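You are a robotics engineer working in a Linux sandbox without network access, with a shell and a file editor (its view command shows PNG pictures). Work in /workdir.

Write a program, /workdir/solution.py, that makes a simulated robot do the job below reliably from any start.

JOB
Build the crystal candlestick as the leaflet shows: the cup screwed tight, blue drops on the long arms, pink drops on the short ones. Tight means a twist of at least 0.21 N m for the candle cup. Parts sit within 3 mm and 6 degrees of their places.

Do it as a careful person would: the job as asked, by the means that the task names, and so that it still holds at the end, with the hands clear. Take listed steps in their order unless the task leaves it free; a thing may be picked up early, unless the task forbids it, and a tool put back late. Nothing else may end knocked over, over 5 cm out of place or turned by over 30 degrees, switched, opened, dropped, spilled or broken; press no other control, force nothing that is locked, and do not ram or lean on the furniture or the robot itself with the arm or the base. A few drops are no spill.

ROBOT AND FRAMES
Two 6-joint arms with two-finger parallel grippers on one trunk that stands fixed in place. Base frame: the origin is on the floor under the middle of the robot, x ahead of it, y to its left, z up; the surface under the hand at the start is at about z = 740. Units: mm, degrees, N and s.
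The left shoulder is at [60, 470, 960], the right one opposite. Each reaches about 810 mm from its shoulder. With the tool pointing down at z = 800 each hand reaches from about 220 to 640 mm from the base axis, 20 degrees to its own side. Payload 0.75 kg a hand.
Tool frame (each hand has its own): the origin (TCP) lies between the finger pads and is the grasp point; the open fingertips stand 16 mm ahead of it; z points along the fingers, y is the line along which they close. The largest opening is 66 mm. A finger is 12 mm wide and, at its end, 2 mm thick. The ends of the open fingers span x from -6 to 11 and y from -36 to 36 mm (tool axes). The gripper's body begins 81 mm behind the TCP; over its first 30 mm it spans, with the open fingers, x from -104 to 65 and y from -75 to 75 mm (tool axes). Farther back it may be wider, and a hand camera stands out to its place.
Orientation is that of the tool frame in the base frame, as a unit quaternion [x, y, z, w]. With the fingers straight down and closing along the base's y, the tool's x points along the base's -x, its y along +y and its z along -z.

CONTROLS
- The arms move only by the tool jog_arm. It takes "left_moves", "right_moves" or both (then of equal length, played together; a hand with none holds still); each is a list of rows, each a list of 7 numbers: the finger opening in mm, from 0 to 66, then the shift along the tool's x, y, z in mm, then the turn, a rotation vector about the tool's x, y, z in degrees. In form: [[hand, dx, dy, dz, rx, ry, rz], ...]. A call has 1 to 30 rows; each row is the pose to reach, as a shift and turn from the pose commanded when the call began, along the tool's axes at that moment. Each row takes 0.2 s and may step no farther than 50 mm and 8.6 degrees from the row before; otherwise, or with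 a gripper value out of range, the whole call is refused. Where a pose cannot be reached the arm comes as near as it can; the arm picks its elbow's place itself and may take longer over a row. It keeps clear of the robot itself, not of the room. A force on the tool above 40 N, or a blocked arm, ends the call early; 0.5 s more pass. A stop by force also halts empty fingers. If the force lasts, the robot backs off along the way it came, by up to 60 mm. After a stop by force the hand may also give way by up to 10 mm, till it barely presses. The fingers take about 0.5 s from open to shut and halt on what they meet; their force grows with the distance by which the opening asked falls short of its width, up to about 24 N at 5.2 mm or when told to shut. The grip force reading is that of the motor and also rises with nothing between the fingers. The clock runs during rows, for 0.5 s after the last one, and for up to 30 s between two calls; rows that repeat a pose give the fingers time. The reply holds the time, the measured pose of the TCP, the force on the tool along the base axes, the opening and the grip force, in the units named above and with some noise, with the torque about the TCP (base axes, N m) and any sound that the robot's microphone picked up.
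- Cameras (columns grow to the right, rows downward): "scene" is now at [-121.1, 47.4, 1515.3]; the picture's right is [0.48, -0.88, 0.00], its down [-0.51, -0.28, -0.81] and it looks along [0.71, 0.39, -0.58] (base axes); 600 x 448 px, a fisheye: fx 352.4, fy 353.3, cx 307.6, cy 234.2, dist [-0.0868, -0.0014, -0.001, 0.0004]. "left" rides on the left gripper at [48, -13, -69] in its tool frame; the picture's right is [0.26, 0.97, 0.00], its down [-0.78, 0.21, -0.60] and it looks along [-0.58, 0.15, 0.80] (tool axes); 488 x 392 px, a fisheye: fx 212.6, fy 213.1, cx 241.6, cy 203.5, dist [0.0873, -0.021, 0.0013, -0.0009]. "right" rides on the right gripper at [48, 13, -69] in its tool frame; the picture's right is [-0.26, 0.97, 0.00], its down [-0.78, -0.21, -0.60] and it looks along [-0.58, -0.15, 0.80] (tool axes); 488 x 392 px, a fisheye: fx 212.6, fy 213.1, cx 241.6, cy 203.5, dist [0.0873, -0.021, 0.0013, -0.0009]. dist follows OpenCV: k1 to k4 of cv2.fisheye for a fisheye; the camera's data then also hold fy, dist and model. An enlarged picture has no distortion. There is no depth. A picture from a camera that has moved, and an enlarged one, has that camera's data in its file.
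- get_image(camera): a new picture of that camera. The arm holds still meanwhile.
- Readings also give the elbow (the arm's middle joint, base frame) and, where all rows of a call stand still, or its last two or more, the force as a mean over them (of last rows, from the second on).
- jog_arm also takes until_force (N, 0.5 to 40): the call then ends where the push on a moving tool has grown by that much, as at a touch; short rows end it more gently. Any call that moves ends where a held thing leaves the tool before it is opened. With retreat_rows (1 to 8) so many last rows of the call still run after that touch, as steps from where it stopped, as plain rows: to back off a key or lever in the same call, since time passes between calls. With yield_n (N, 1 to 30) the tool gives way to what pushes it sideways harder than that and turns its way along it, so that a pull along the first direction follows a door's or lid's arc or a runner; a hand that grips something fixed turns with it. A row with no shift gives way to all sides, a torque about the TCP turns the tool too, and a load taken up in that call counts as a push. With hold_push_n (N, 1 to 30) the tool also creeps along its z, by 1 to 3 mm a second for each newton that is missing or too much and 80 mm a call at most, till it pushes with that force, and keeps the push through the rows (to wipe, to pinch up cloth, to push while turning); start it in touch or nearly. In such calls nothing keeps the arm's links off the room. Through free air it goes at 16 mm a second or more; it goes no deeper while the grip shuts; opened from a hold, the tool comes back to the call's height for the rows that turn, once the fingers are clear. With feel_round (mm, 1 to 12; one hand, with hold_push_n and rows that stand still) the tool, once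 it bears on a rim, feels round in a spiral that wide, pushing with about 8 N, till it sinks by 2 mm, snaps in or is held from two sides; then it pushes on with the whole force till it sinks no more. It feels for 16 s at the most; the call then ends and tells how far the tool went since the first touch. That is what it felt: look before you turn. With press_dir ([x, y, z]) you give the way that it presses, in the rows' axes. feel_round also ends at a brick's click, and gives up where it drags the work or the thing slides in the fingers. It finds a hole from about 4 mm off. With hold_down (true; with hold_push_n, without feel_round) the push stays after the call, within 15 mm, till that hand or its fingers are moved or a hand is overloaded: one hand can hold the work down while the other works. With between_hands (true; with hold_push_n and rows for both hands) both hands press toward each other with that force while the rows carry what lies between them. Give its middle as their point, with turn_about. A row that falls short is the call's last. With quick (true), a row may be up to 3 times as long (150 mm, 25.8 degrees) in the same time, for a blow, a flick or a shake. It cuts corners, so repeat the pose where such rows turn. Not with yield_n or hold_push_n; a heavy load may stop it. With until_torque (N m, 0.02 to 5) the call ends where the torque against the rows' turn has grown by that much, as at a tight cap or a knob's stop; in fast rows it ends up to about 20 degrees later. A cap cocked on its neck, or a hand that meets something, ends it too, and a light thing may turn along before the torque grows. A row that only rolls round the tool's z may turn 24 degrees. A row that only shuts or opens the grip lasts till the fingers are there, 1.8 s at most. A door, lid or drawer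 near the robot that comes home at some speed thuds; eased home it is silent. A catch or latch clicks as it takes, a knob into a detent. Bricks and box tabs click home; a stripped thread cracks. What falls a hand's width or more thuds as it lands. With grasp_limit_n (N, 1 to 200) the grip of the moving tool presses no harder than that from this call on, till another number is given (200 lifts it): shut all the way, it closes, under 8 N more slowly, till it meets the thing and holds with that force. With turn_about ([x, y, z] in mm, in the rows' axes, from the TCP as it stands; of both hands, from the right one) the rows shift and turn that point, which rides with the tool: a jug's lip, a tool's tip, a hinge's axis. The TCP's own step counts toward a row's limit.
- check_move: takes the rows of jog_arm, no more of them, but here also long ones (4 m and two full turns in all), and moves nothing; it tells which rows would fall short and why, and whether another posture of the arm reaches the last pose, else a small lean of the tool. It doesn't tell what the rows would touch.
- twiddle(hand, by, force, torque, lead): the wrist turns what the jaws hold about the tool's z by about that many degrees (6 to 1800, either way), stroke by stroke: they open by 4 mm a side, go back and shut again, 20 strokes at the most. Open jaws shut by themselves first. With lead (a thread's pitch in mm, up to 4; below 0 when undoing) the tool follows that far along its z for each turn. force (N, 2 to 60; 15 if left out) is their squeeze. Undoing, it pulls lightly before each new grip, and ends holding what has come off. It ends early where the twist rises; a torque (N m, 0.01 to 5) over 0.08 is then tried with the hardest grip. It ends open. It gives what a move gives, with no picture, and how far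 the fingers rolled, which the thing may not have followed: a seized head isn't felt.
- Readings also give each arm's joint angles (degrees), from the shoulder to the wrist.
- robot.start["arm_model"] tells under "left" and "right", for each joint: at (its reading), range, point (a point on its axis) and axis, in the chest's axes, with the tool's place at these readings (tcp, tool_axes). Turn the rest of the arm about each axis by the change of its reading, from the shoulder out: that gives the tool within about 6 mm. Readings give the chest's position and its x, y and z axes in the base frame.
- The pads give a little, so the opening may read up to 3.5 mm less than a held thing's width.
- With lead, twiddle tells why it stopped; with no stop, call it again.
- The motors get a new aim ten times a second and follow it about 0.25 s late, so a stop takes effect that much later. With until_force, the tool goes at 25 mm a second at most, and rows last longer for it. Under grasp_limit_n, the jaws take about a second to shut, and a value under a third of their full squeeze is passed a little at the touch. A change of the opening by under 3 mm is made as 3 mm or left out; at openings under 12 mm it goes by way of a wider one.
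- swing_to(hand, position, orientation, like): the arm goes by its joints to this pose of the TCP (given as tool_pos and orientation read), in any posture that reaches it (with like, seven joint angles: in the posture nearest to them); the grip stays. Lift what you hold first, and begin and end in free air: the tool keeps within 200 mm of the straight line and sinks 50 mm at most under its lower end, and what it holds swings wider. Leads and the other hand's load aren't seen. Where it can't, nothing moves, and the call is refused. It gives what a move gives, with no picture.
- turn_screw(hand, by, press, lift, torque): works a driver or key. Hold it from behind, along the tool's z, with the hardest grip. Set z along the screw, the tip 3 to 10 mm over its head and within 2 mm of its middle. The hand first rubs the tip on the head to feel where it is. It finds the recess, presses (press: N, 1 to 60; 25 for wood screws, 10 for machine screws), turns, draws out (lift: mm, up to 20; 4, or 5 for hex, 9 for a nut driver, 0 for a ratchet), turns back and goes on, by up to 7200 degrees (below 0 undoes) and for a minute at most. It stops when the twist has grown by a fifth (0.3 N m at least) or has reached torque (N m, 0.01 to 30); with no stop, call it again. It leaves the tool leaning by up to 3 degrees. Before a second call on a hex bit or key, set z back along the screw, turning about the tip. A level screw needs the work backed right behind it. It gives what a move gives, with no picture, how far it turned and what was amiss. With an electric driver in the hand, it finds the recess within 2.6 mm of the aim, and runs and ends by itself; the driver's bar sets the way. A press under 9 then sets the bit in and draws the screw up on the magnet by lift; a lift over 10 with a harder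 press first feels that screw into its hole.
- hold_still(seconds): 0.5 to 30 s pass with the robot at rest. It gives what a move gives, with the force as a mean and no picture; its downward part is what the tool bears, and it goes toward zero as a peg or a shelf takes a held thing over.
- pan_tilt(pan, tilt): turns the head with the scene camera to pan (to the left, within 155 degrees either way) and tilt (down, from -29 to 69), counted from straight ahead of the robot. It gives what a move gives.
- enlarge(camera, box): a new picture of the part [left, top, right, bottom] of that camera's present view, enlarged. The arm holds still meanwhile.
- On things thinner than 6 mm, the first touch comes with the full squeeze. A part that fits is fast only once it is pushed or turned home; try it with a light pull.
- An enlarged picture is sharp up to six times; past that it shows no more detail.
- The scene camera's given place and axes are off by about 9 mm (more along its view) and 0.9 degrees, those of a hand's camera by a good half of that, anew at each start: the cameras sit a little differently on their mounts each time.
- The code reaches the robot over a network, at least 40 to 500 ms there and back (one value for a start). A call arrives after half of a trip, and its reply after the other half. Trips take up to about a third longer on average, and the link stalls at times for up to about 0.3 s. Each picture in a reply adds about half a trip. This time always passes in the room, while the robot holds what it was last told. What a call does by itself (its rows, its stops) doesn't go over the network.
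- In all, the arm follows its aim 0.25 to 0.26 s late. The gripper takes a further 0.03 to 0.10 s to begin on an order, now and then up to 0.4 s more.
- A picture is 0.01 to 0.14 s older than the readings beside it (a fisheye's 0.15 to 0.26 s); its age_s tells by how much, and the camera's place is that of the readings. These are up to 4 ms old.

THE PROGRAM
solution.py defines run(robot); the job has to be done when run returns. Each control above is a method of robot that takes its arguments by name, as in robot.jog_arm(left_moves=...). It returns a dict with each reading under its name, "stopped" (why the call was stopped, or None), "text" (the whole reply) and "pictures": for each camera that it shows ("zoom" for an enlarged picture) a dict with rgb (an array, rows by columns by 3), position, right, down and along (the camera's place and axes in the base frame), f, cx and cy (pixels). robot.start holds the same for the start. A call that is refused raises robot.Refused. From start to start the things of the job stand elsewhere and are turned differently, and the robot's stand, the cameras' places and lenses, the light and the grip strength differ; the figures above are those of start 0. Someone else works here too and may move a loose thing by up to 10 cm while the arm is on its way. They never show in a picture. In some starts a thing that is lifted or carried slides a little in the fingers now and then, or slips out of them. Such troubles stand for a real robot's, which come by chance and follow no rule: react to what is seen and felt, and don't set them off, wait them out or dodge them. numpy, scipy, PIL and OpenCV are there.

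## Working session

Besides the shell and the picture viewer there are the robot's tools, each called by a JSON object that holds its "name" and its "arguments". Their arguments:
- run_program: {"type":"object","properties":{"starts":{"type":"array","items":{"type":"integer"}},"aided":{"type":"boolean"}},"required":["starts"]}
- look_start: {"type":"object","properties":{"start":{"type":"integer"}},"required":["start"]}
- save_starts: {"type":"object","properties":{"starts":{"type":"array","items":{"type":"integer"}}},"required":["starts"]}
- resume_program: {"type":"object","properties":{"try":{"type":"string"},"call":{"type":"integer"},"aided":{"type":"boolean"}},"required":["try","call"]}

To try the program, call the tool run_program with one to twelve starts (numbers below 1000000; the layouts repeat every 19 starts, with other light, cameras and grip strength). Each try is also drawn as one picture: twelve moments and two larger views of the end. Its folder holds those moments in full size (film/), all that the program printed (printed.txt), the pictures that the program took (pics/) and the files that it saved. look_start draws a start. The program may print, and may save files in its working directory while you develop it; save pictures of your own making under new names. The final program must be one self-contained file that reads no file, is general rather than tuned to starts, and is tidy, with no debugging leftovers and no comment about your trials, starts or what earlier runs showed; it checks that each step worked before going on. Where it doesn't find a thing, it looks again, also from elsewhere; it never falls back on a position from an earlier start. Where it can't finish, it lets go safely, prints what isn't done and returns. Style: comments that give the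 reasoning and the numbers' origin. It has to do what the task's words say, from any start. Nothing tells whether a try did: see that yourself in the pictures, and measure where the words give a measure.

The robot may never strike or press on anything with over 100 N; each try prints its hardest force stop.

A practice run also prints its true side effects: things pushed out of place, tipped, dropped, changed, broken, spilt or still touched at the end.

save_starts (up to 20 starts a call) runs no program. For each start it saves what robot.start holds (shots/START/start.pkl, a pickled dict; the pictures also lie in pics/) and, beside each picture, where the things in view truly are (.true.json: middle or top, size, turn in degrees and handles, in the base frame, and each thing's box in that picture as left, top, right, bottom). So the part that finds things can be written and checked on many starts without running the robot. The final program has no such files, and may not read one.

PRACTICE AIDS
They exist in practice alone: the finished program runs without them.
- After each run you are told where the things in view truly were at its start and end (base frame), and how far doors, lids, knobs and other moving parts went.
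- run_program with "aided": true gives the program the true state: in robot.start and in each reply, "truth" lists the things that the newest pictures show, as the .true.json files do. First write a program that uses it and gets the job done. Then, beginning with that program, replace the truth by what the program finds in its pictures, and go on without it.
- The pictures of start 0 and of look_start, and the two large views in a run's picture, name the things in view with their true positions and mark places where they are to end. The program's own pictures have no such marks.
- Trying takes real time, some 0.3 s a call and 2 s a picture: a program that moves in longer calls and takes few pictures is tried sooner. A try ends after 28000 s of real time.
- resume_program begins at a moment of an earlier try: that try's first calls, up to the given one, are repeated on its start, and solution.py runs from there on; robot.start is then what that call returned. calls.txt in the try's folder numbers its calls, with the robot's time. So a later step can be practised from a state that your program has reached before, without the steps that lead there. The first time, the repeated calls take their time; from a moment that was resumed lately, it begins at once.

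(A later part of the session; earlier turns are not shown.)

```bash
cd /workdir && sed -n 1030,1500p solution.py
```

```text
                [0, 0, 0, 0, 0, 0]]).T * DEG
LAG_DOUBT = np.array([[0.03, 0.12, 0.08, 0.04, 0.05, 0.04],
                      [0, 0.02, 0.03, 0.2, 0.2, 0],
                      [0.1, 0.1, 0.1, 0.1, 0.1, 0.1]]).T * DEG
LAG_SCATTER = np.array([0.08, 0.12, 0.18, 0.17, 0.2, 0.18]) * DEG
STIFFNESS = np.array([4.0, 4.2, 3.0, 0.7, 0.7, 0.15]) / DEG      # N m per radian
ROLL_FRICTION = 0.05                                              # N m
ROW_SHIFT, ROW_TURN = 28.0, 5.5 * DEG     # a row's limits, less room for the friction bands
JOINT_SWEEP = np.array([600, 600, 500, 200, 200, 120])      # the hand's way in mm per radian
OPEN, FOREARM_RADIUS = 66.0, 45.0


def within_range(q):
    return bool(((q >= JOINT_LOW) & (q <= JOINT_HIGH)).all())


class Hand(ArmModel):
    """An arm that is steered by its joints' readings and keeps clear of what the world holds."""

    def __init__(self, robot, world, side):
        super().__init__(world.errors, side, robot.start)
        self.robot, self.world, self.held, self.grip = robot, world, None, OPEN
        self.width = 0.0                              # of what it holds
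        self.seat = NOWHERE, None                     # where that would land, and on what
        self.reply, self.parked, self.adrift = robot.start, False, True
        self.aim = self.wanted = self.q               # joint angles: as commanded, as meant
        self.way = np.zeros(6)                        # -1 to 1: where in its friction band
        self.lags, self.lags_cov = LAG.copy(), LAG_DOUBT[..., None] ** 2 * np.eye(3)

    def read(self, reply):
        self.reply, self.opening = reply, reply[self.name + '_grip_width']
        self.q = joints_for(self.name, self.pose_in(reply))

    def causes(self, q):
        return np.c_[self.way, gravity_load(*forward(self.name, q), self.payload), np.ones(6)]

    def lag(self, q):
        """How far the aim has to lead for the joints to get to q on their present way."""
        return (self.lags * self.causes(q)).sum(1)

    def learn(self):
        """A Kalman step for the lag of each joint that has just been driven in free air."""
        causes = self.causes(self.q)
        self.lags_cov[:, 2, 2] += (0.3 * LAG_SCATTER) ** 2
        for k in np.flatnonzero(abs(self.way) == 1):
            push = self.lags_cov[k] @ causes[k]
            gain = push / (causes[k] @ push + LAG_SCATTER[k] ** 2)
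            miss = self.aim[k] - self.q[k] - self.lags[k] @ causes[k]
            self.lags[k] += gain * np.clip(miss, -DEG, DEG)
            self.lags_cov[k] -= np.outer(gain, push)

    def send(self, aims, **options):
        """One call of jog_arm through these commanded joint angles."""
        origin = inverse(forward(self.name, self.aim)[0])
        rows = [[float(self.grip), *(between(np.eye(4), origin @ forward(self.name, aim)[0])
                                     / spread(1, 1)).round(3).tolist()] for aim in aims]
        self.read(self.robot.jog_arm(**{self.name + '_moves': rows}, **options))
        self.aim = aims[-1]
        if self.reply['stopped']:
            self.lost_aim()
        if self.held and (self.opening < self.width / 2
                          or 'left the tool' in str(self.reply['stopped'])):
            self.lost_part()
        return self.reply

    def lost_part(self):
        """The foot is never carried high. Any other part may be anywhere now, unless it was right
        over the hole that it came from, or over the stem or hook that it was bound for."""
        thing, self.held, self.payload = self.held, None, 0.0
        seat, bearer = self.seat
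        if thing.kind == 'foot':
            thing.put(on_table(thing.pose), spread([3, 3, 0.1], [0.15, 0.15, 5]))
        elif bearer and level_distance(carry(bearer.pose, seat[:3, 3]), thing.place) < 25:
            thing.put(seat, spread(0.7, 3), bearer)
            self.world.unconfirmed.append(thing)
        else:
            thing.put(NOWHERE, STANDING)
        raise Setback(f'the {thing.name} has slipped out')

    def lost_aim(self):
        """After a call that chose its own end, the aim is only known to lie near the readings."""
        self.way[:], self.wanted, self.aim, self.adrift = 0, self.q, self.q, True

    def swing(self, q):
        """In free air: to these readings by the robot's own path, which leaves the aim known."""
        self.way[:] = 0
        aim = q + self.lag(q)
        pose = forward(self.name, aim)[0]
        self.read(self.robot.swing_to(
            hand=self.name, position=pose[:3, 3].tolist(), like=np.insert(aim / DEG, 2, 0).tolist(),
            orientation=Rotation.from_matrix(pose[:3, :3]).as_quat().tolist()))
        self.aim, self.wanted, self.adrift = aim, self.q, False

    def aims_along(self, corners, pace):
        """An aim for each row along straight lines through these readings, easing in and out."""
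        corners = np.vstack([self.wanted, corners])
        # Each call's aim scatters by a millimetre or so; a joint that has nowhere to go is left
        # in the middle of its friction band, where that doesn't stir it.
        self.way[np.ptp(corners, axis=0) < 0.1 * DEG] = 0
        rows = [0.0]
        for first, second in zip(corners, corners[1:]):
            poses = [forward(self.name, q)[0] for q in np.linspace(first, second, 3)]
            steps = np.array([between(*poses[:2]), between(*poses[1:])])
            rows.append(rows[-1] + 1e-6 + 2 / pace * max(
                np.linalg.norm(steps[:, :3], axis=1).max() / ROW_SHIFT,
                np.linalg.norm(steps[:, 3:], axis=1).max() / ROW_TURN))
        count = int(np.ceil(rows[-1] + 1.2))
        speeds = np.minimum(np.minimum(np.arange(count) + 1.5, np.arange(count, 0, -1) - 0.2), 2)
        aims = []
        for stop in np.cumsum(speeds) / speeds.sum() * rows[-1]:
            q = np.array([np.interp(stop, rows, column) for column in corners.T])
            self.way = np.clip(self.way + (q - self.wanted) / (0.08 * DEG), -1, 1)
            self.wanted = q
            aims.append(q + self.lag(q))
        return aims + aims[-1:] * 2     # time to come to rest, as pictures are a quarter second old

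    def follow(self, legs, pace, learn=True):
        """Along each leg's readings at this share of full speed, and checks that it got there."""
        aims = [aim for leg in legs for aim in self.aims_along(leg, pace)]
        self.parked = False
        for part in np.array_split(aims, int(np.ceil(len(aims) / 30))):
            if self.send(part)['stopped']:
                raise Setback(f"the {self.name} arm was stopped: {self.reply['stopped']}")
        miss = between(forward(self.name, self.q)[0], forward(self.name, self.wanted)[0])
        if np.linalg.norm(miss / spread(25, 10)) > 1:     # twice what friction can explain
            self.lost_aim()
            raise Setback(f'the {self.name} arm has not gone where it was sent')
        if learn and not self.adrift:
            self.learn()

    def readings_for(self, tool):
        """Like joints_to, but never more than 2 degrees into the margins of the joints' ranges."""
        q = np.clip(self.joints_to(tool), JOINT_LOW - 2 * DEG, JOINT_HIGH + 2 * DEG)
        if np.linalg.norm(between(self.tool_at(q), tool) / spread(25, 7)) > 1:
            raise Setback(f'the {self.name} arm does not reach that far')
        return q

    def line_to(self, tool):
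        """Joint readings along a straight line to this true pose; None if any is out of range."""
        start = self.tool_at(self.wanted)
        twist = between(start, tool)
        count = 1 + int(max(np.linalg.norm(twist[:3]) / 12, np.linalg.norm(twist[3:]) / (8 * DEG)))
        line = [self.joints_to(nudged(start, twist * (k + 1) / count)) for k in range(count)]
        return line if all(map(within_range, line[1:] or line)) else None

    def move(self, tool, pace=0.5, learn=True):
        """Straight to this true pose. Where it may touch something, the lag tells nothing."""
        self.follow([self.line_to(tool) or [self.readings_for(tool)]], pace, learn)

    def settle(self, tool, within=1.0, tries=4):
        """Works the tool to this true pose against friction, as near as so many tries get it."""
        goal = self.readings_for(tool)
        for attempt in range(tries + 1):
            # Height matters least, and a turn counts by how far it moves the end of a part.
            miss = between(self.tool, tool)
            off = np.linalg.norm(miss * [1, 1, 0.5, 40, 40, 25])
            if off <= within or (attempt == tries and off < 6):
                return
            _, points, axes = forward(self.name, self.q)
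            reach = np.linalg.norm(np.cross(axes, tool[:3, 3] - points), axis=1) + 25
            wrong = abs(goal - self.q) * reach > within / 2
            self.way, self.wanted = np.sign(goal - self.q) * wrong, np.where(wrong, goal, self.q)
            self.send([self.wanted + self.lag(goal)] * 2)
            self.learn()
        self.lost_aim()
        raise Setback(f'the {self.name} arm stays {off:.0f} mm off its goal')

    def press(self, force, rows=3):
        """From rest against something firm: bears straight down on it with this force (N)."""
        tool, points, axes = forward(self.name, self.q)
        torques = -force * np.cross(axes, tool[:3, 3] - points)[:, 2] / 1000
        self.way, self.wanted = np.clip(torques * 4, -1, 1), self.q
        last = self.q + self.lag(self.q) + torques / STIFFNESS
        return self.send([*np.linspace(self.aim, last, rows + 1)[1:], last])

    def feel_down(self):
        """Straight down till the hand or its load bears on something, or the table is reached."""
        depths = np.linspace(0, self.tool[2, 3] - TABLE, 31)[1:]
        rows = [[self.grip, *(-depth * self.tool[2, :3]).tolist(), 0, 0, 0] for depth in depths]
        self.read(self.robot.jog_arm(**{self.name + '_moves': rows}, until_force=8))
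        self.lost_aim()

    def roll(self, angle, step, **options):
        """Turns the last joint alone; clockwise as seen from the wrist if the angle is positive."""
        turns = np.linspace(0, angle, 1 + int(np.ceil(abs(angle) / step)))[1:]
        # A call takes 30 rows, and a rotation vector tells turns of under 180 degrees only.
        calls = int(np.ceil(max(len(turns) / 30, abs(angle) / (170 * DEG))))
        for part in np.array_split(turns, calls):
            steps = (part - part[0] + turns[0])[:, None] * np.eye(6)[5] * MIRROR[self.name]
            self.wanted = self.wanted + steps[-1]
            if self.send(self.aim + steps, **options)['stopped']:
                break
        return self.reply

    def twist(self):
        """The torque (N m) with which the wrist turns clockwise, beyond its own friction.

        The reading scatters by 0.035 N m, so it is averaged with what the joint's lag tells.
        """
        lag = MIRROR[self.name] * (self.aim - self.q)[5] * STIFFNESS[5]
        read = -np.dot(self.reply[self.name + '_ft_torque'], self.tool[:3, 2])
        return (2 * lag + read) / 3 - ROLL_FRICTION

    def fingers(self, opening, rows=4):
        """Opens or shuts the fingers while the arm rests where it is."""
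        self.grip, self.way[:], self.wanted = opening, 0, self.q
        self.send([self.q + self.lag(self.q)] * rows)

    def grips(self, width):
        """Whether the fingers have shut to this width, less what the pads give."""
        return -5 < self.opening - width < 3

    def room(self, tool, points, opening=None, cargo=None):
        """The clearance from points, table and platform: of the fingers, and of all the rest."""
        opening = self.opening if opening is None else opening
        elbow, wrist = forward(self.name, joints_for(self.name, tool))[1][2:4]
        along = np.clip((points - elbow) @ (wrist - elbow) / FOREARM ** 2, 0, 1)
        forearm = np.linalg.norm(points - elbow - np.outer(along, wrist - elbow), axis=1)
        near = carry(inverse(tool), points)
        near = near[np.linalg.norm(near + 60 * Z, axis=1) < 240]
        bulk = [(piece, np.eye(4)) for piece in HAND_BODY]
        if cargo:
            bulk.append((HULLS[cargo[0]], cargo[1]))
        gaps = []
        for solids in (finger_solids(np.eye(4), opening), bulk):
            corners = np.vstack([carry(tool @ pose, piece.corners) for piece, pose in solids])
            gaps.append(min([corners[:, 2].min() - TABLE, PLATFORM.distance(corners).min()]
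                            + [piece.distance(carry(inverse(pose), near)).min(initial=60)
                               for piece, pose in solids]))
        return gaps[0], min(gaps[1], forearm.min(initial=500) - FOREARM_RADIUS)

    def route(self, goal):
        """Corners in joint space of a free path to these readings: direct, else over the top."""
        points = self.world.obstacles()
        cargo = (self.held.kind, self.held.own) if self.held else None
        error = self.tool @ inverse(forward(self.name, self.q)[0])

        def gap(q):
            tool = error @ forward(self.name, q)[0]
            return min(self.room(tool, points, self.grip or None, cargo)), tool[:3, 3]

        def free(first, second, margin):
            """The margin has to be kept all along, but toward the ends it narrows to theirs."""
            share, length = 0.0, abs(second - first) @ JOINT_SWEEP + 1
            while share < 1:
                room, place = gap(first + share * (second - first))
                needed = min(margin, *(min(0.8 * least, least) - 1 + np.linalg.norm(place - end) / 5
                                       for least, end in ends))
                if room < needed:
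                    return False
                share += (room - needed + max(needed / 2, 4)) / length
            return True

        def raised(q, shift):
            pose = shifted(forward(self.name, q)[0], shift)
            return np.clip(joints_for(self.name, pose), JOINT_LOW, JOINT_HIGH)

        start = self.wanted
        ends = gap(start), gap(goal)
        for margin in (30, 15):
            if free(start, goal, margin):
                return [goal]
            for attempt in range(40):
                shifts = ((attempt % 5 + 1) * 35 * Z
                          + (attempt > 4) * self.world.random.normal(0, 35, (2, 3)))
                up, over = raised(start, shifts[0]), raised(goal, shifts[1])
                for path in ([over, goal], [up, goal], [up, over, goal]):
                    legs = list(zip([start] + path, path))
                    if all(free(*leg, margin) for leg in legs[::-1]):
                        return path
        raise Setback(f'no free way for the {self.name} arm')

    def travel(self, tool):
        """To this true pose by a free path."""
        if self.adrift:
            self.swing(self.q)
        # The arm trails its aim and would cut the corners, so it comes to rest at each.
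        self.follow([[corner] for corner in self.route(self.readings_for(tool))],
                    0.7 if self.held else 1.0)

    def park(self):
        """Out to its own side, where it neither hides the table nor hinders the other arm."""
        if not self.parked:
            self.travel(self.parking())
            self.parked = True

    def parking(self):
        return frame([330, -500 * MIRROR[self.name], 1050], tool_axes(0, 0))

    def picture(self, points, margin=0.0, widest=150):
        if self.white is None:
            plain = self.robot.get_image(camera=self.name)['pictures'][self.name]
            self.white = table_colour(plain['rgb'])
        self.age()
        return Picture(self, enlarge(self.robot, self, points, margin, widest), self.white)

    def sees(self, point):
        """Whether the point lies within 45 degrees of the camera's axis and near enough to tell."""
        ahead = carry(inverse(self.eye), point)
        return np.hypot(ahead[0], ahead[1]) < ahead[2] and np.linalg.norm(ahead) < 450

    def look(self, thing, part=None, least=0.5):
        """Takes a picture of the thing, or of some points of it, and fits it."""
        return self.world.fit(self.picture_of(thing, part), thing, least)

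    def picture_of(self, thing, part=None, margin=5.0):
        """The picture leaves the more margin, the less sure the thing's place is."""
        points = (np.vstack([carry(pose, piece.corners) for piece, pose in thing.marks()[0]])
                  if part is None else carry(thing.pose, part))
        rates = np.linalg.solve(lever(points.mean(0)), thing.rates() - self.eye_rates())[:3]
        doubt = np.sqrt(np.trace(rates @ self.errors.cov @ rates.T) / 2)
        return self.picture(points, margin + 2.5 * doubt)

    def look_at_fingers(self):
        """With the empty fingers half shut, so that both tips fit into one sharp picture."""
        self.fingers(24.0)
        picture = self.picture(carry(self.tool, block((-10, 10), (-22, 22), (-12, 16))), 12)
        self.grip = OPEN
        return self.fit_fingers(picture)

    def fit_fingers(self, picture):
        """From a wrong distance one finger alone may fit, so several are tried; all rests on this
        fit, so it only counts if three quarters of the outline are found."""
        errors, along = self.errors, self.camera.start + 2
        x, cov = errors.x, errors.cov
        trials = [(0.75, x, cov)]
        for sigmas in range(-3, 4):
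            errors.x, errors.cov = x.copy(), cov
            errors.x[along] += sigmas * np.sqrt(cov[along, along])
            merit = self.world.fit(picture, Fingertips(self)) - 0.02 * abs(sigmas)
            trials.append((merit, errors.x, errors.cov))
        _, errors.x, errors.cov = max(trials, key=lambda trial: trial[0])
        return errors.x is not x


# ---------------------------------------------------------------- choosing grips and places

# The least that a plan leaves: mm round the fingers, mm round the rest of the arm, and degrees of
# the elbow's range. Once under way, the barest will do.
CLEARANCE, CRAMPED, BAREST = (3, 8, 7), (1, 5, 3), (0, 2, 0)
EASY_ROOM = np.array([10, 10, 32, 40, 20, 40])     # degrees left to each joint for an easy pose
TILTS = np.array([0, 10, 20, 30, 40, 50, -12, -25]) * DEG


def by_ends(grip):
    """Whether the fingers close along the part's axis; a grip is the tool's pose in its frame."""
    return abs(grip[2, 1]) > 0.7


def width_at(kind, grip):
    """How wide the part is where this grip takes it."""
    if by_ends(grip):
        return HEIGHT[kind]
    height = carry(grip, GRIPS[kind][1] * Z)[2]
    return min(GRIPS[kind], SIDE_GRIPS[kind], key=lambda hold: abs(hold[0] - height))[2]


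def opening_for(kind, grip=None, cramped=False):
    """Open by 10 mm a side, and less where neighbours stand near."""
    width = GRIPS[kind][2] if grip is None else width_at(kind, grip)
    return min(OPEN, width + (9 if cramped else 14 if kind in DROP_HEIGHT else 20))


def grip_pose(kind, yaw, tilt, grips=GRIPS):
    """With the pads on the part's sides."""
    height, ahead, _ = grips[kind]
    axes = tool_axes(yaw, tilt)
    return frame(height * Z - ahead * axes[:, 2], axes)


def end_grip(kind, yaw, sign):
    """With the pads on the part's two ends."""
    return frame(HEIGHT[kind] / 2 * Z - GRIPS[kind][1] * level(yaw),
                 tool_axes(yaw, 90 * DEG) @ turn(sign * 90 * DEG * Z))


def over_table(kind, pose, grip):
    """The grip on a part that lies in this pose, drawn back till the fingertips are 3 mm over the
    table; None if they then no longer reach 2 mm past its axis."""
    fingers = finger_solids(grip, opening_for(kind, grip, cramped=True))
    tips = np.vstack([carry(finger, piece.corners) for piece, finger in fingers[::2]])
    back = max(0.0, TABLE + 3.1 - carry(pose, tips)[:, 2].min()) / -(pose @ grip)[2, 2]
    past = (tips - back * grip[:3, 2]) @ level(heading(grip[:, 2]))
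    return backed(grip, back) if past.max() > 2 else None


def underside(thing):
    """The heading, in its own frame, of the side that a part lies on, or would be laid on."""
    return heading(thing.own[2] * (1 if thing.hand else -1))


def strain(hand, tool, elbow_room):
    """A cost of this pose for the arm: nearly stretched, wrist near its limits; else infinite."""
    q = joints_for(hand.name, tool)
    room = np.minimum(q - JOINT_LOW, JOINT_HIGH - q) / DEG
    if room.min() < 0 or room[2] < elbow_room:
        return np.inf
    tight = np.maximum(0, 1 - room / EASY_ROOM)
    return tight ** 2 @ [3, 3, 5, 3, 3, 3] + abs(q[5]) / 3


def pose_cost(hand, tools, points, opening, least=CLEARANCE):
    """The worst strain and crowding over these tool poses; infinite if one is barred."""
    cost = max(strain(hand, tool, least[2]) for tool in tools)
    if np.isinf(cost):
        return cost
    gaps = np.min([hand.room(tool, points, opening) for tool in tools], axis=0)
    if (gaps < least[:2]).any():
        return np.inf
    return cost + 3 * (np.maximum(0, 1 - gaps / [12, 25]) ** 2).sum()


def backed(tool, distance):
    """The tool drawn back along its fingers."""
    return shifted(tool, -distance * tool[:3, 2])


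def grips_for(thing, cramped):
    """Yields each grip worth trying on a part that stands, after a cost for the tool's lean."""
    step = 180 if thing.kind in DROP_HEIGHT else 5 if cramped else 15
    tilts = np.arange(-25, 56, 5) * DEG if cramped else TILTS
    for tilt, yaw in itertools.product(tilts, np.arange(0, 360, step) * DEG):
        yield abs(tilt) + (tilt < 0) / 2, grip_pose(thing.kind, yaw, tilt)


def grips_for_lying(thing, cramped):
    """The like for a fallen part. Taken aslant by about 45 degrees, it can be turned by a right
    angle and set down with the opposite slant. If its side is blocked, its ends may be free."""
    kind, pose = thing.kind, thing.pose
    yaws, tilts = underside(thing) + np.arange(0, 360, 10) * DEG, np.arange(5, 136, 5) * DEG
    grips = [(0, grip_pose(kind, yaw, sign * tilt, SIDE_GRIPS))
             for yaw, sign, tilt in itertools.product(yaws, (1, -1), tilts)]
    if cramped and HEIGHT[kind] + 9 <= OPEN:
        grips += [(1, end_grip(kind, yaw, sign)) for yaw in yaws for sign in (1, -1)]
    for cost, grip in grips:
        slope, steepness = abs(pose[2] @ grip[:, 1]), -pose[2] @ grip[:, 2]
        if steepness > np.cos(52 * DEG) and slope < np.sin((32 if cramped else 4) * DEG):
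            grip = over_table(kind, pose, grip)
            if grip is not None:
                yield cost + np.arccos(min(steepness, 1)) + 3 * slope, grip


def ways_to_take(hands, thing, cramped=0):
    """Yields (cost, hand, grip) of each way in which the thing can be taken and lifted.

    For a place that is cramped (1) or very cramped (2) it tries more turns and tilts and opens
    less. There, and for a part that lies flat on the table, it makes do with less room.
    """
    points = hands[0].world.obstacles([thing])
    least = (CLEARANCE, CRAMPED, BAREST)[min(2, cramped + thing.lies)]
    grips = (grips_for_lying if thing.lies else grips_for)(thing, cramped)
    for (lean, grip), hand in itertools.product(grips, hands):
        tool = thing.pose @ grip
        cost = pose_cost(hand, [tool, backed(tool, 50), shifted(tool, 30 * Z)], points,
                         opening_for(thing.kind, grip, cramped), least)
        if np.isfinite(cost):
            yield cost + lean, hand, grip


def ease_of_taking(hands, thing):
    """The cost of the best grip, capped; the search ends at the first that is good enough."""
    least = 20.0
    for way in ways_to_take(hands, thing):
        least = min(least, way[0])
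        if least < 2.5:
            return 2.5
    return least


def best_setting(hand, kind, grip, poses, rise, skip=(), least=CLEARANCE):
    """Of these poses for a part held by this grip, the easiest to come down on: (cost, pose)."""
```

```bash
cd /workdir && sed -n 1500,1990p solution.py
```

```text
    """Of these poses for a part held by this grip, the easiest to come down on: (cost, pose)."""
    points = hand.world.obstacles(skip)
    costs = [pose_cost(hand, [pose @ grip, shifted(pose @ grip, rise * Z)], points,
                       opening_for(kind, grip), least) for pose in poses]
    return min(costs), poses[int(np.argmin(costs))]


def best_way(hands, thing, goals, rise, cramped):
    """The hand and grip that best serve to take the thing and to set it into a goal, if any."""
    best, least, onward = None, np.inf, {}
    for cost, hand, grip in sorted(ways_to_take(hands, thing, cramped), key=lambda way: way[0]):
        if not goals:
            return hand, grip
        if cost >= least:
            break
        if by_ends(grip):
            continue
        # Goals are turned in even steps, and grips that differ by such a step fare alike.
        rest = round(heading(grip[:, 1]) / DEG) % (360 // len(goals))
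        key = hand, rest, *grip[2, :3].round(3)
        if key not in onward:
            onward[key] = best_setting(hand, thing.kind, grip, goals, rise, [thing])[0]
        if cost + onward[key] < least:
            best, least = (hand, grip), cost + onward[key]
    return best


def viewpoints(hand, point, distance):
    """Easy tool poses that point at this point from that far, well clear of everything."""
    points, outward = hand.world.obstacles(), heading(point - SHOULDER[hand.name])
    tools = [backed(frame(point, tool_axes(outward + yaw * DEG, tilt * DEG)), distance)
             for tilt in (20, 0, 40) for yaw in (0, -30, 30, -60, 60)]
    return [tool for tool in tools if pose_cost(hand, [tool], points, OPEN, (35, 40, 7)) < 4]


def varied(hand, tools, count):
    """Yields so many of these tool poses, each as unlike the earlier ones in posture as can be."""
    joints = np.array([joints_for(hand.name, tool) * [2, 2, 2, 1, 1, 0.7] for tool in tools])
    apart = np.full(len(tools), 10.0)
    for _ in range(min(count, len(tools))):
        pick = int(apart.argmax())
        apart = np.minimum(apart, np.linalg.norm(joints - joints[pick], axis=1))
        yield tools[pick]


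def turned(place, step=15, first=0.0):
    """Upright poses at this place, one for every so many degrees."""
    return [upright(place, first + angle * DEG) for angle in range(0, 360, step)]


def laid_out(hands, thing, place, choosy):
    """Its poses on its side at this place: all, or the few from which it is best taken aslant."""
    kind, under, points = thing.kind, underside(thing), hands[0].world.obstacles([thing])
    poses = [tumbled(kind, place, 90 * DEG, yaw * DEG, under) for yaw in range(0, 360, 20)]
    if not choosy:
        return poses
    grip = over_table(kind, poses[0], grip_pose(kind, under, 50 * DEG, SIDE_GRIPS))
    costs = [min(pose_cost(hand, [pose @ grip, backed(pose @ grip, 50)], points, opening_for(kind),
                           CRAMPED) for hand in hands) for pose in poses]
    return [pose for pose, cost in zip(poses, costs) if cost < min(costs) + 1.5]


def distance_to_stretch(points, first, second):
    """Level distances between points and the stretches from first to second; these broadcast."""
    run, off = (second - first)[..., :2], (points - first)[..., :2]
    share = np.clip((off * run).sum(-1) / ((run * run).sum(-1) + 1e-9), 0, 1)
    return np.linalg.norm(off - share[..., None] * run, axis=-1)


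def level_distance(points, place):
    return np.linalg.norm((points - place)[..., :2], axis=-1)


def inland(table):
    """How far each cell of GRID lies within the open table."""
    cells = cv2.distanceTransform(np.pad(table, 1).astype(np.uint8), cv2.DIST_L2, 3)
    return CELL * cells[1:-1, 1:-1]


# How far from the stem a loose part has to stand, so that the hand's body (75 to 104 mm round the
# TCP) can fetch it past what is built by then: the bare stem, or the crown with its 84 mm arms.
ELBOW_ROOM = {'round bead': 115, 'long bead': 115, 'crown': 170, 'cup': 170, 'candle': 160}


def building_site(world, table):
    """Where to build, and the loose parts that have to be set aside first.

    The left hand has to get over the stem with its fingers straight down, to screw the cup on,
    which it can up to 535 mm from its shoulder; the right hand, leaning, has to bring the drops.
    """
    foot = world.all('foot')[0]
    places = np.vstack([foot.place, GRID[(inland(table) > 80) & (GRID[..., 0] > 300)]])
    left, right = (level_distance(places, SHOULDER[side]) for side in SIDES)
    cost = (np.maximum(0, left - 480) / 35) ** 2 + (np.maximum(0, right - 590) / 45) ** 2
    cost += 100 * ((left > 535) | (right > 700) | (left < 330))
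    cost[1:] += 1.5 + level_distance(places[1:], foot.place) / 200      # for moving the foot
    in_way = {}
    for thing in world.things:
        away = level_distance(places, thing.place)
        if isinstance(thing, Holder):
            # A holder has to stay, so the foot has to pass it and to stand well clear of it.
            row = carry(thing.pose, np.linspace(-73 * X, 73 * X, 6))
            passing = distance_to_stretch(row[:, None], foot.place, places).min(0)
            now = distance_to_stretch(foot.place, row[0], row[-1])
            cost += 100 * (passing < min(105, now - 2))
            cost += (np.maximum(0, 195 - distance_to_stretch(places, row[0], row[-1])) / 15) ** 2
        elif thing.kind in ELBOW_ROOM and not thing.built_in:
            passing = distance_to_stretch(thing.place, foot.place, places)
            now = level_distance(thing.place, foot.place)
            in_way[thing] = ((away < ELBOW_ROOM[thing.kind])
                             | (passing < min(RADIUS['foot'] + RADIUS[thing.kind] + 10, now - 1)))
            cost += 4 * in_way[thing]
    best = cost.argmin()
    return places[best], [thing for thing in in_way if in_way[thing][best]]


def spare_places(world, table, thing, site):
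    """Places to set the thing aside, the best first: clear of the building site, of the foot's way
    there and of all else."""
    radius, foot = RADIUS[thing.kind], world.all('foot')[0]
    places = GRID[::3, ::3][inland(table)[::3, ::3] > radius + 25]
    places = places[level_distance(places, site) > ELBOW_ROOM.get(thing.kind, 170) + 12]
    places = places[distance_to_stretch(places, foot.place, site) > RADIUS['foot'] + radius + 20]
    others = world.obstacles([thing])[::3]
    room = np.array([level_distance(others, place).min() for place in places]) - radius
    reach = np.minimum(*(level_distance(places, shoulder) for shoulder in SHOULDER.values()))
    cost = ((np.maximum(0, 60 - room) / 12) ** 2 + (np.maximum(0, reach - 520) / 50) ** 2
            + level_distance(places, thing.place) / 300 + 100 * (room < 20))
    # Of the best few places, prefer those where it doesn't bar the way to its neighbours.
    hands, tried, stood = list(world.arms.values()), [], (thing.base, thing.parent)
    while len(tried) < 8 and cost.min(initial=100) < 100:
        place, own = places[cost.argmin()], cost.min()
        cost[level_distance(places, place) < 45] = 100
        near = [other for other in world.things if other.kind in GRIPS and other is not thing
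                and not other.built_in and level_distance(other.place, place) < 220]
        thing.base, thing.parent = NOWHERE, None
        own -= sum(ease_of_taking(hands, other) for other in near)
        thing.base = upright(place)
        tried.append((own + sum(ease_of_taking(hands, other) for other in near + [thing]), place))
    thing.base, thing.parent = stood
    return [place for _, place in sorted(tried, key=lambda pair: pair[0])]


# ---------------------------------------------------------------- taking and setting down

# Doubt (mm, degrees) about a part that was left alone for a while, and about one just let go.
LEFT_ALONE, LET_GO = spread([3, 3, 0], [0, 0, 2]), STANDING + spread([2, 2, 0], [0, 0, 3])
SETTLED = LET_GO + spread([0, 0, 0.5], 0)   # and about one that has come to rest after a fall
# Doubt about a part in the fingers, in the tool's axes: the pads fix y, but not x and z.
IN_FINGERS, SLID = spread([1, 0.4, 1], [1, 2, 1]), spread([4, 0.5, 4], [2, 8, 2])
ASKEW = spread([8, 8, 1], [8, 8, 10])       # and about a drop that was brushed in its hole
FOOT_MASS = 0.5                             # kg
SEARCH_SPOTS = block((290, 520), (0, 230, -230), [TABLE])


class Bench:
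    """Both hands and the head camera at the table: finds parts, takes them and sets them down."""

    def __init__(self, robot):
        self.robot, self.world, self.table, self.site = robot, World(), None, None
        self.head = HeadCamera(self.world.errors, robot.start['pictures']['scene'])
        self.hands = [Hand(robot, self.world, side) for side in SIDES]
        self.world.arms, self.last_taken = dict(zip(SIDES, self.hands)), None

    def part(self, kind):
        return self.world.all(kind)[0]

    def loose(self):
        """All that should be on the table by itself; an empty holder is of no more concern."""
        return [thing for thing in self.world.things if not thing.parent and thing.marks()[0]]

    def overview(self):
        for hand in self.hands:
            hand.park()
        return Survey(self.world, panorama(self.robot, self.head))

    def find_all(self):
        """Finds all parts from the head, then learns the arms' errors by looking at them."""
        self.robot.pan_tilt(pan=0, tilt=45)
        self.head.given = camera_pose(self.robot.get_image(camera='scene')['pictures']['scene'])
        for hand in self.hands:
            hand.swing(hand.joints_to(hand.parking()))
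            hand.parked = True
        survey = self.overview()
        for thing in self.loose():
            survey.find(thing)
        survey.map_table()
        for thing in self.loose():
            if not survey.in_front(thing, thing.place):
                thing.put(NOWHERE, STANDING)
        for hand in self.hands:
            self.calibrate(hand)
        for thing in self.loose():
            if thing.missing:
                self.search(thing, survey)
        # By now it is better known where the head camera is.
        self.table = survey.map_table()

    def calibrate(self, hand):
        """Looks at the parts from very different postures, which brings out the arm's errors."""
        known = [thing for thing in self.loose() if not thing.missing]
        own = self.part('crown' if hand.name == 'left' else 'blue holder')
        spots = [thing.place for thing in (own, self.part('foot')) if thing in known]
        views = ([tool for spot in spots for tool in viewpoints(hand, spot + 40 * Z, 190)]
                 or viewpoints(hand, SEARCH_SPOTS[0], 260))
        finger_fits = 0
        for tool in varied(hand, views, 5):
            self.reach(hand, tool)
            if finger_fits < 2:
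                finger_fits += hand.look_at_fingers()
            seen = [thing for thing in known if hand.sees(thing.place + 20 * Z)]
            seen.sort(key=lambda thing: np.linalg.norm(thing.place - hand.eye[:3, 3])
                      - 2 * RADIUS[thing.kind])
            for thing in seen[:3]:
                hand.look(thing)
        if not finger_fits:
            raise Setback(f'the {hand.name} camera does not make out its fingers')

    def look_again(self):
        """Finds anew whatever the head camera no longer sees where it was."""
        survey = self.overview()
        gone = []
        for thing in self.loose():
            thing.loosen(LEFT_ALONE)
            if thing.missing or not self.world.fit(survey.picture, thing):
                gone.append(thing)
        lost = [thing for thing in gone if not survey.find(thing)]
        # Only from close by can it be told whether a part has fallen over.
        for thing in self.loose():
            if thing in lost or (thing.kind in LEANS and thing in gone + [self.last_taken]):
                self.search(thing, survey)

    def search(self, thing, survey):
        """With the hands' cameras: where it was, where the head sees its colour, then all over."""
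        spots = [thing.place] * (not thing.missing) + list(survey.sightings(thing, 2))
        for spot in spots + list(SEARCH_SPOTS):
            hand = self.nearer_hand(spot)
            for tool in viewpoints(hand, spot, 220)[:4:3]:
                self.reach(hand, tool)
                seen = (not thing.missing and hand.sees(thing.place) and hand.look(thing)
                        or Survey(self.world, hand.picture(spot[None], 170)).find(thing, True))
                examine = self.find_bore if thing.kind == 'round bead' else self.examine
                if seen and (thing.kind not in LEANS or examine(thing)):
                    return
        thing.put(NOWHERE, STANDING)

    def close_looks(self, thing, count):
        """Yields a hand at each of so many places close to the thing."""
        hand = self.nearer_hand(thing.middle)
        for tool in varied(hand, viewpoints(hand, thing.middle, 110), count):
            self.reach(hand, tool)
            yield hand

    def examine(self, thing):
        """Tells from close by whether the thing stands or how it lies."""
        for number, hand in enumerate(self.close_looks(thing, 2)):
            if number:
                hand.look(thing)
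            elif not Survey(self.world, hand.picture(thing.middle[None], 70)).find(thing, True):
                return False
        thing.put(thing.pose, SETTLED)
        return True

    def find_bore(self, bead):
        """The like for the round bead. Its outline changes little as it rolls, so each way in
        which it can rest is rated in five pictures, by its outline and by its bore."""
        ways = np.radians([(0, 0), *itertools.product(LEANS[bead.kind], range(0, 360, 10))])
        merits = np.zeros(len(ways))

        def resting(way):
            return tumbled(bead.kind, np.r_[bead.middle[:2], TABLE], *way)

        for hand in self.close_looks(bead, 5):
            bead.loosen(spread(3, 0))
            picture = hand.picture_of(bead)
            for k, way in enumerate(ways if self.world.fit(picture, bead) else []):
                merit, pose = self.world.best_fit(picture, bead, [resting(way)], spread(2, 2), 0.3)
                merits[k] += merit and merit + bore_contrast(picture, pose)
        bead.put(resting(ways[merits.argmax()]), SETTLED)
        return merits.any()

    def nearer_hand(self, place):
        return min(self.hands, key=lambda hand: level_distance(place, SHOULDER[hand.name]))

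    def reach(self, hand, tool):
        """Only one hand is ever over the table."""
        for other in self.hands:
            if other is not hand:
                other.park()
        hand.travel(tool)

    def sight(self, hand, thing):
        """Makes sure that the thing is still about where it is thought to be."""
        if hand.look(thing):
            return
        thing.root.loosen(2 * LEFT_ALONE)
        if hand.look(thing):
            return
        if isinstance(thing.parent, Holder):
            # A drop that has been brushed may stand turned and askew in its hole.
            picture = hand.picture_of(thing, margin=20)
            poses = turned(thing.base[:3, 3], 20)[:9]
            _, own = self.world.best_fit(picture, thing, poses, ASKEW)
            if own is not None:
                thing.put(own, 2 * IN_HOLE, thing.parent)
                if self.world.fit(picture, thing):
                    return
        raise Setback(f'the {thing.name} is not where it was')

    def confirm(self, hand, thing):
        """Makes sure that a part just let go has stayed, if need be by looks from elsewhere."""
        if hand.sees(thing.place) and hand.look(thing):
            return
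        thing.loosen(spread(2, 3))
        for tool in viewpoints(hand, carry(thing.pose, HULLS[thing.kind].centre), 150)[::3]:
            self.reach(hand, tool)
            if hand.look(thing):
                return
        thing.put(NOWHERE, STANDING)
        raise Setback(f'the {thing.name} has not stayed where it was put')

    def take(self, hand, thing, grip, cramped=0):
        """Closes in on the thing with a look at each stage, and grips it."""
        hand.grip, self.last_taken = opening_for(thing.kind, grip, cramped), thing
        self.reach(hand, backed(thing.pose @ grip, 100 if thing.kind == 'foot' else 75))
        thing.loosen(LEFT_ALONE)
        for distance in (30, 0):
            self.sight(hand, thing)
            if min(hand.room(thing.pose @ grip, self.world.obstacles([thing]), hand.grip)) < 0:
                raise Setback(f'the {thing.name} has to be taken in another way')
            hand.move(backed(thing.pose @ grip, distance))
        hand.look(thing)
        hand.settle(thing.pose @ grip, 0.7 if thing.lies else 1.5)
        hand.fingers(0)
        hand.width, hand.seat = width_at(thing.kind, grip), (thing.base, thing.parent)
        if not hand.grips(hand.width):
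            raise Setback(f'the fingers shut to {hand.opening:.0f} mm on the {thing.name}')
        # The pads have pushed it to their middle and set its axis parallel to them.
        own = inverse(hand.tool) @ thing.pose
        own[:3, :3] = turn(own[1, 2] * np.cross(Y, own[:3, 2])) @ own[:3, :3]
        own[1, 3] -= carry(own, HEIGHT[thing.kind] / 2 * Z if by_ends(grip) else thing.pivot)[1]
        thing.put(own, IN_FINGERS, hand)
        hand.held, hand.payload = thing, FOOT_MASS * (thing.kind == 'foot')

    def check_hold(self, hand):
        """Looks how the part sits in the fingers now; it may have slid or swung on the pads."""
        thing = hand.held
        thing.loosen(IN_FINGERS / 2)
        if hand.look(thing, least=0.6):
            return
        picture, before = hand.picture_of(thing, margin=25), thing.own
        pads, down = frame(GRIPS[thing.kind][1] * Z), -hand.tool[2, :3] * [1, 0, 1]
        poses = [nudged(pads, np.r_[slide * down, swing * DEG * Y]) @ inverse(pads) @ before
                 for swing in range(-45, 46, 15) for slide in (0, 10)]
        # A bead's outline changes little as it swings, so a wide swing needs a clearly better fit.
        _, own = self.world.best_fit(picture, thing, poses, SLID, handicap=lambda own: (
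            np.linalg.norm(between(before, own)[3:]) / 3))
        if own is None:
            raise Setback(f'the {thing.name} is not seen in the fingers')
        thing.put(own, SLID / 2, hand)
        self.world.fit(picture, thing)

    def choose_goal(self, hand, goals, rise):
        """The easiest of these poses for the part as it sits in the fingers now."""
        thing = hand.held
        cost, goal = best_setting(hand, thing.kind, inverse(thing.own), goals, rise, least=BAREST)
        if np.isinf(cost):
            raise Setback(f'the {thing.name} has to be taken anew')
        return goal

    def let_go(self, hand, pose, doubt, parent=None):
        """Opens the fingers; the part is then expected in this pose."""
        thing, hand.held, hand.payload = hand.held, None, 0.0
        opening = opening_for(thing.kind, inverse(thing.own))
        thing.put(pose, doubt, parent)
        hand.fingers(opening)

    def fetch(self, thing, goals, rise):
        """Takes the thing so that it can be set into one of the goals; None if no grip serves."""
        if thing.missing:
            raise Setback(f'the {thing.name} is nowhere to be seen')
        for cramped in range(3):
            way = best_way(self.hands, thing, goals, rise, cramped)
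            if way:
                hand, grip = way
                self.take(hand, thing, grip, cramped)
                hand.move(shifted(hand.tool, (15 if thing.kind == 'foot' else 30) * Z), learn=False)
                return hand
        return None

    def set_down(self, hand, goals, holder=None):
        """Onto the table or into a holder. The heavy foot is kept just over the table."""
        thing = hand.held
        goal = self.choose_goal(hand, goals, 30)

        def tool(height):
            return shifted(goal, height * Z) @ inverse(thing.own)

        if thing.kind == 'foot':
            hand.move(tool(15), learn=False)
        else:
            self.reach(hand, tool(35))
        self.check_hold(hand)
        self.choose_goal(hand, [goal], 15)
        if holder:
            hand.settle(tool(25))
        hand.move(tool(5), 0.3, learn=False)
        hand.payload = 0.0
        hand.move(tool(-2), 0.15, learn=False)
        if holder:
            self.let_go(hand, inverse(holder.pose) @ goal, 2 * IN_HOLE, holder)
        else:
            self.let_go(hand, shifted(goal, (thing.place - goal[:3, 3]) * [1, 1, 0]), LET_GO)
        hand.move(backed(hand.tool, 100 if thing.kind == 'foot' else 60))
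        self.confirm(hand, thing)

    def resting_places(self, thing):
        """Yields (goals, holder): free holes for a drop, else free places on the table. What can't
        be stood up as it lies or is held is laid down so that it can be."""
        places = spare_places(self.world, self.table, thing, self.site)
        if thing.kind in DROP_HEIGHT:
            holder = self.part(thing.kind + ' holder')
            for hole in HOLES * (not holder.missing):
                place = carry(holder.pose, hole[:3, 3])
                if all(level_distance(drop.place, place) > 20 for drop in holder.marks()[1]):
                    yield turned(place, 180, holder.yaw), holder
        else:
            for place in places:
                yield turned(place), None
        if thing.kind in LEANS and (thing.hand or thing.lies and self.fetch(thing, [], 0)):
            for choosy, place in itertools.product((True, False), places):
                if goals := laid_out(self.hands, thing, place, choosy):
                    yield goals, None

    def set_aside(self, *things):
        """Takes the first of these that allows it to the best resting place that a grip allows."""
        for thing in things:
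            if not (thing.hand or any(ways_to_take(self.hands, thing, 2))):
                continue
            for goals, holder in self.resting_places(thing):
                hand = thing.hand or self.fetch(thing, goals, 35)
                if hand and np.isfinite(best_setting(hand, thing.kind, inverse(thing.own), goals,
                                                     35, least=CRAMPED)[0]):
                    return self.set_down(hand, goals, holder)
            if thing.hand:
                break
        raise Setback(f'there is no way to set the {things[0].name} aside')

    def make_way(self, thing):
        """Moves the thing to where it can be taken better, or else a part that hems it in."""
        in_way = []
        for other in self.loose():
            if other is not thing and other.kind in ELBOW_ROOM:
                stood, other.base = other.base, NOWHERE
                in_way += [other] * any(ways_to_take(self.hands, thing, 1))
                other.base = stood
        self.set_aside(thing, *in_way)

    def withdraw(self, hand):
        """Out of whatever it was at: straight up with a part, straight back without."""
        thing, foot = hand.held, self.part('foot')
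        hand.fingers(hand.grip)
        if hand.held is foot:
            self.set_down(hand, [on_table(foot.pose)])
        elif hand.held:
            outward = carry(thing.pose, thing.pivot) - foot.place
            away = np.hypot(*outward[:2])
            if away < ARM_LENGTH.get(thing.kind, 0) + 5 and abs(outward[2] - CROWN_SEAT) < 15:
                # Its ring may be on a hook: over the end post and off it.
                hand.move(shifted(hand.tool, (CROWN_SEAT + 4 - outward[2]) * Z), 0.12, learn=False)
                hand.move(shifted(hand.tool, 30 * level(heading(outward))), 0.12, learn=False)
            rise = max(30, (away < 30) * (TABLE + STEM_TOP + 40 - thing.place[2]))
            hand.move(shifted(hand.tool, rise * Z), 0.3, learn=False)
        elif not hand.parked:
            hand.fingers(min(OPEN, max(hand.grip, hand.opening + 14)))
            if min(hand.room(hand.tool, self.world.obstacles())) < 30:
                hand.move(backed(hand.tool, 50), 0.3, learn=False)

    def recover(self, anyhow=False):
        """After a setback: hands clear, all parts found again, and nothing held.

        As the last resort a part is put down anyhow, on whatever lies beneath it.
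        """
        for hand in self.hands:
            if anyhow and hand.held:
                hand.feel_down()
                self.let_go(hand, NOWHERE, STANDING)
            self.withdraw(hand)
        while self.world.unconfirmed:
            thing = self.world.unconfirmed.pop()
            with suppress(Setback):
```

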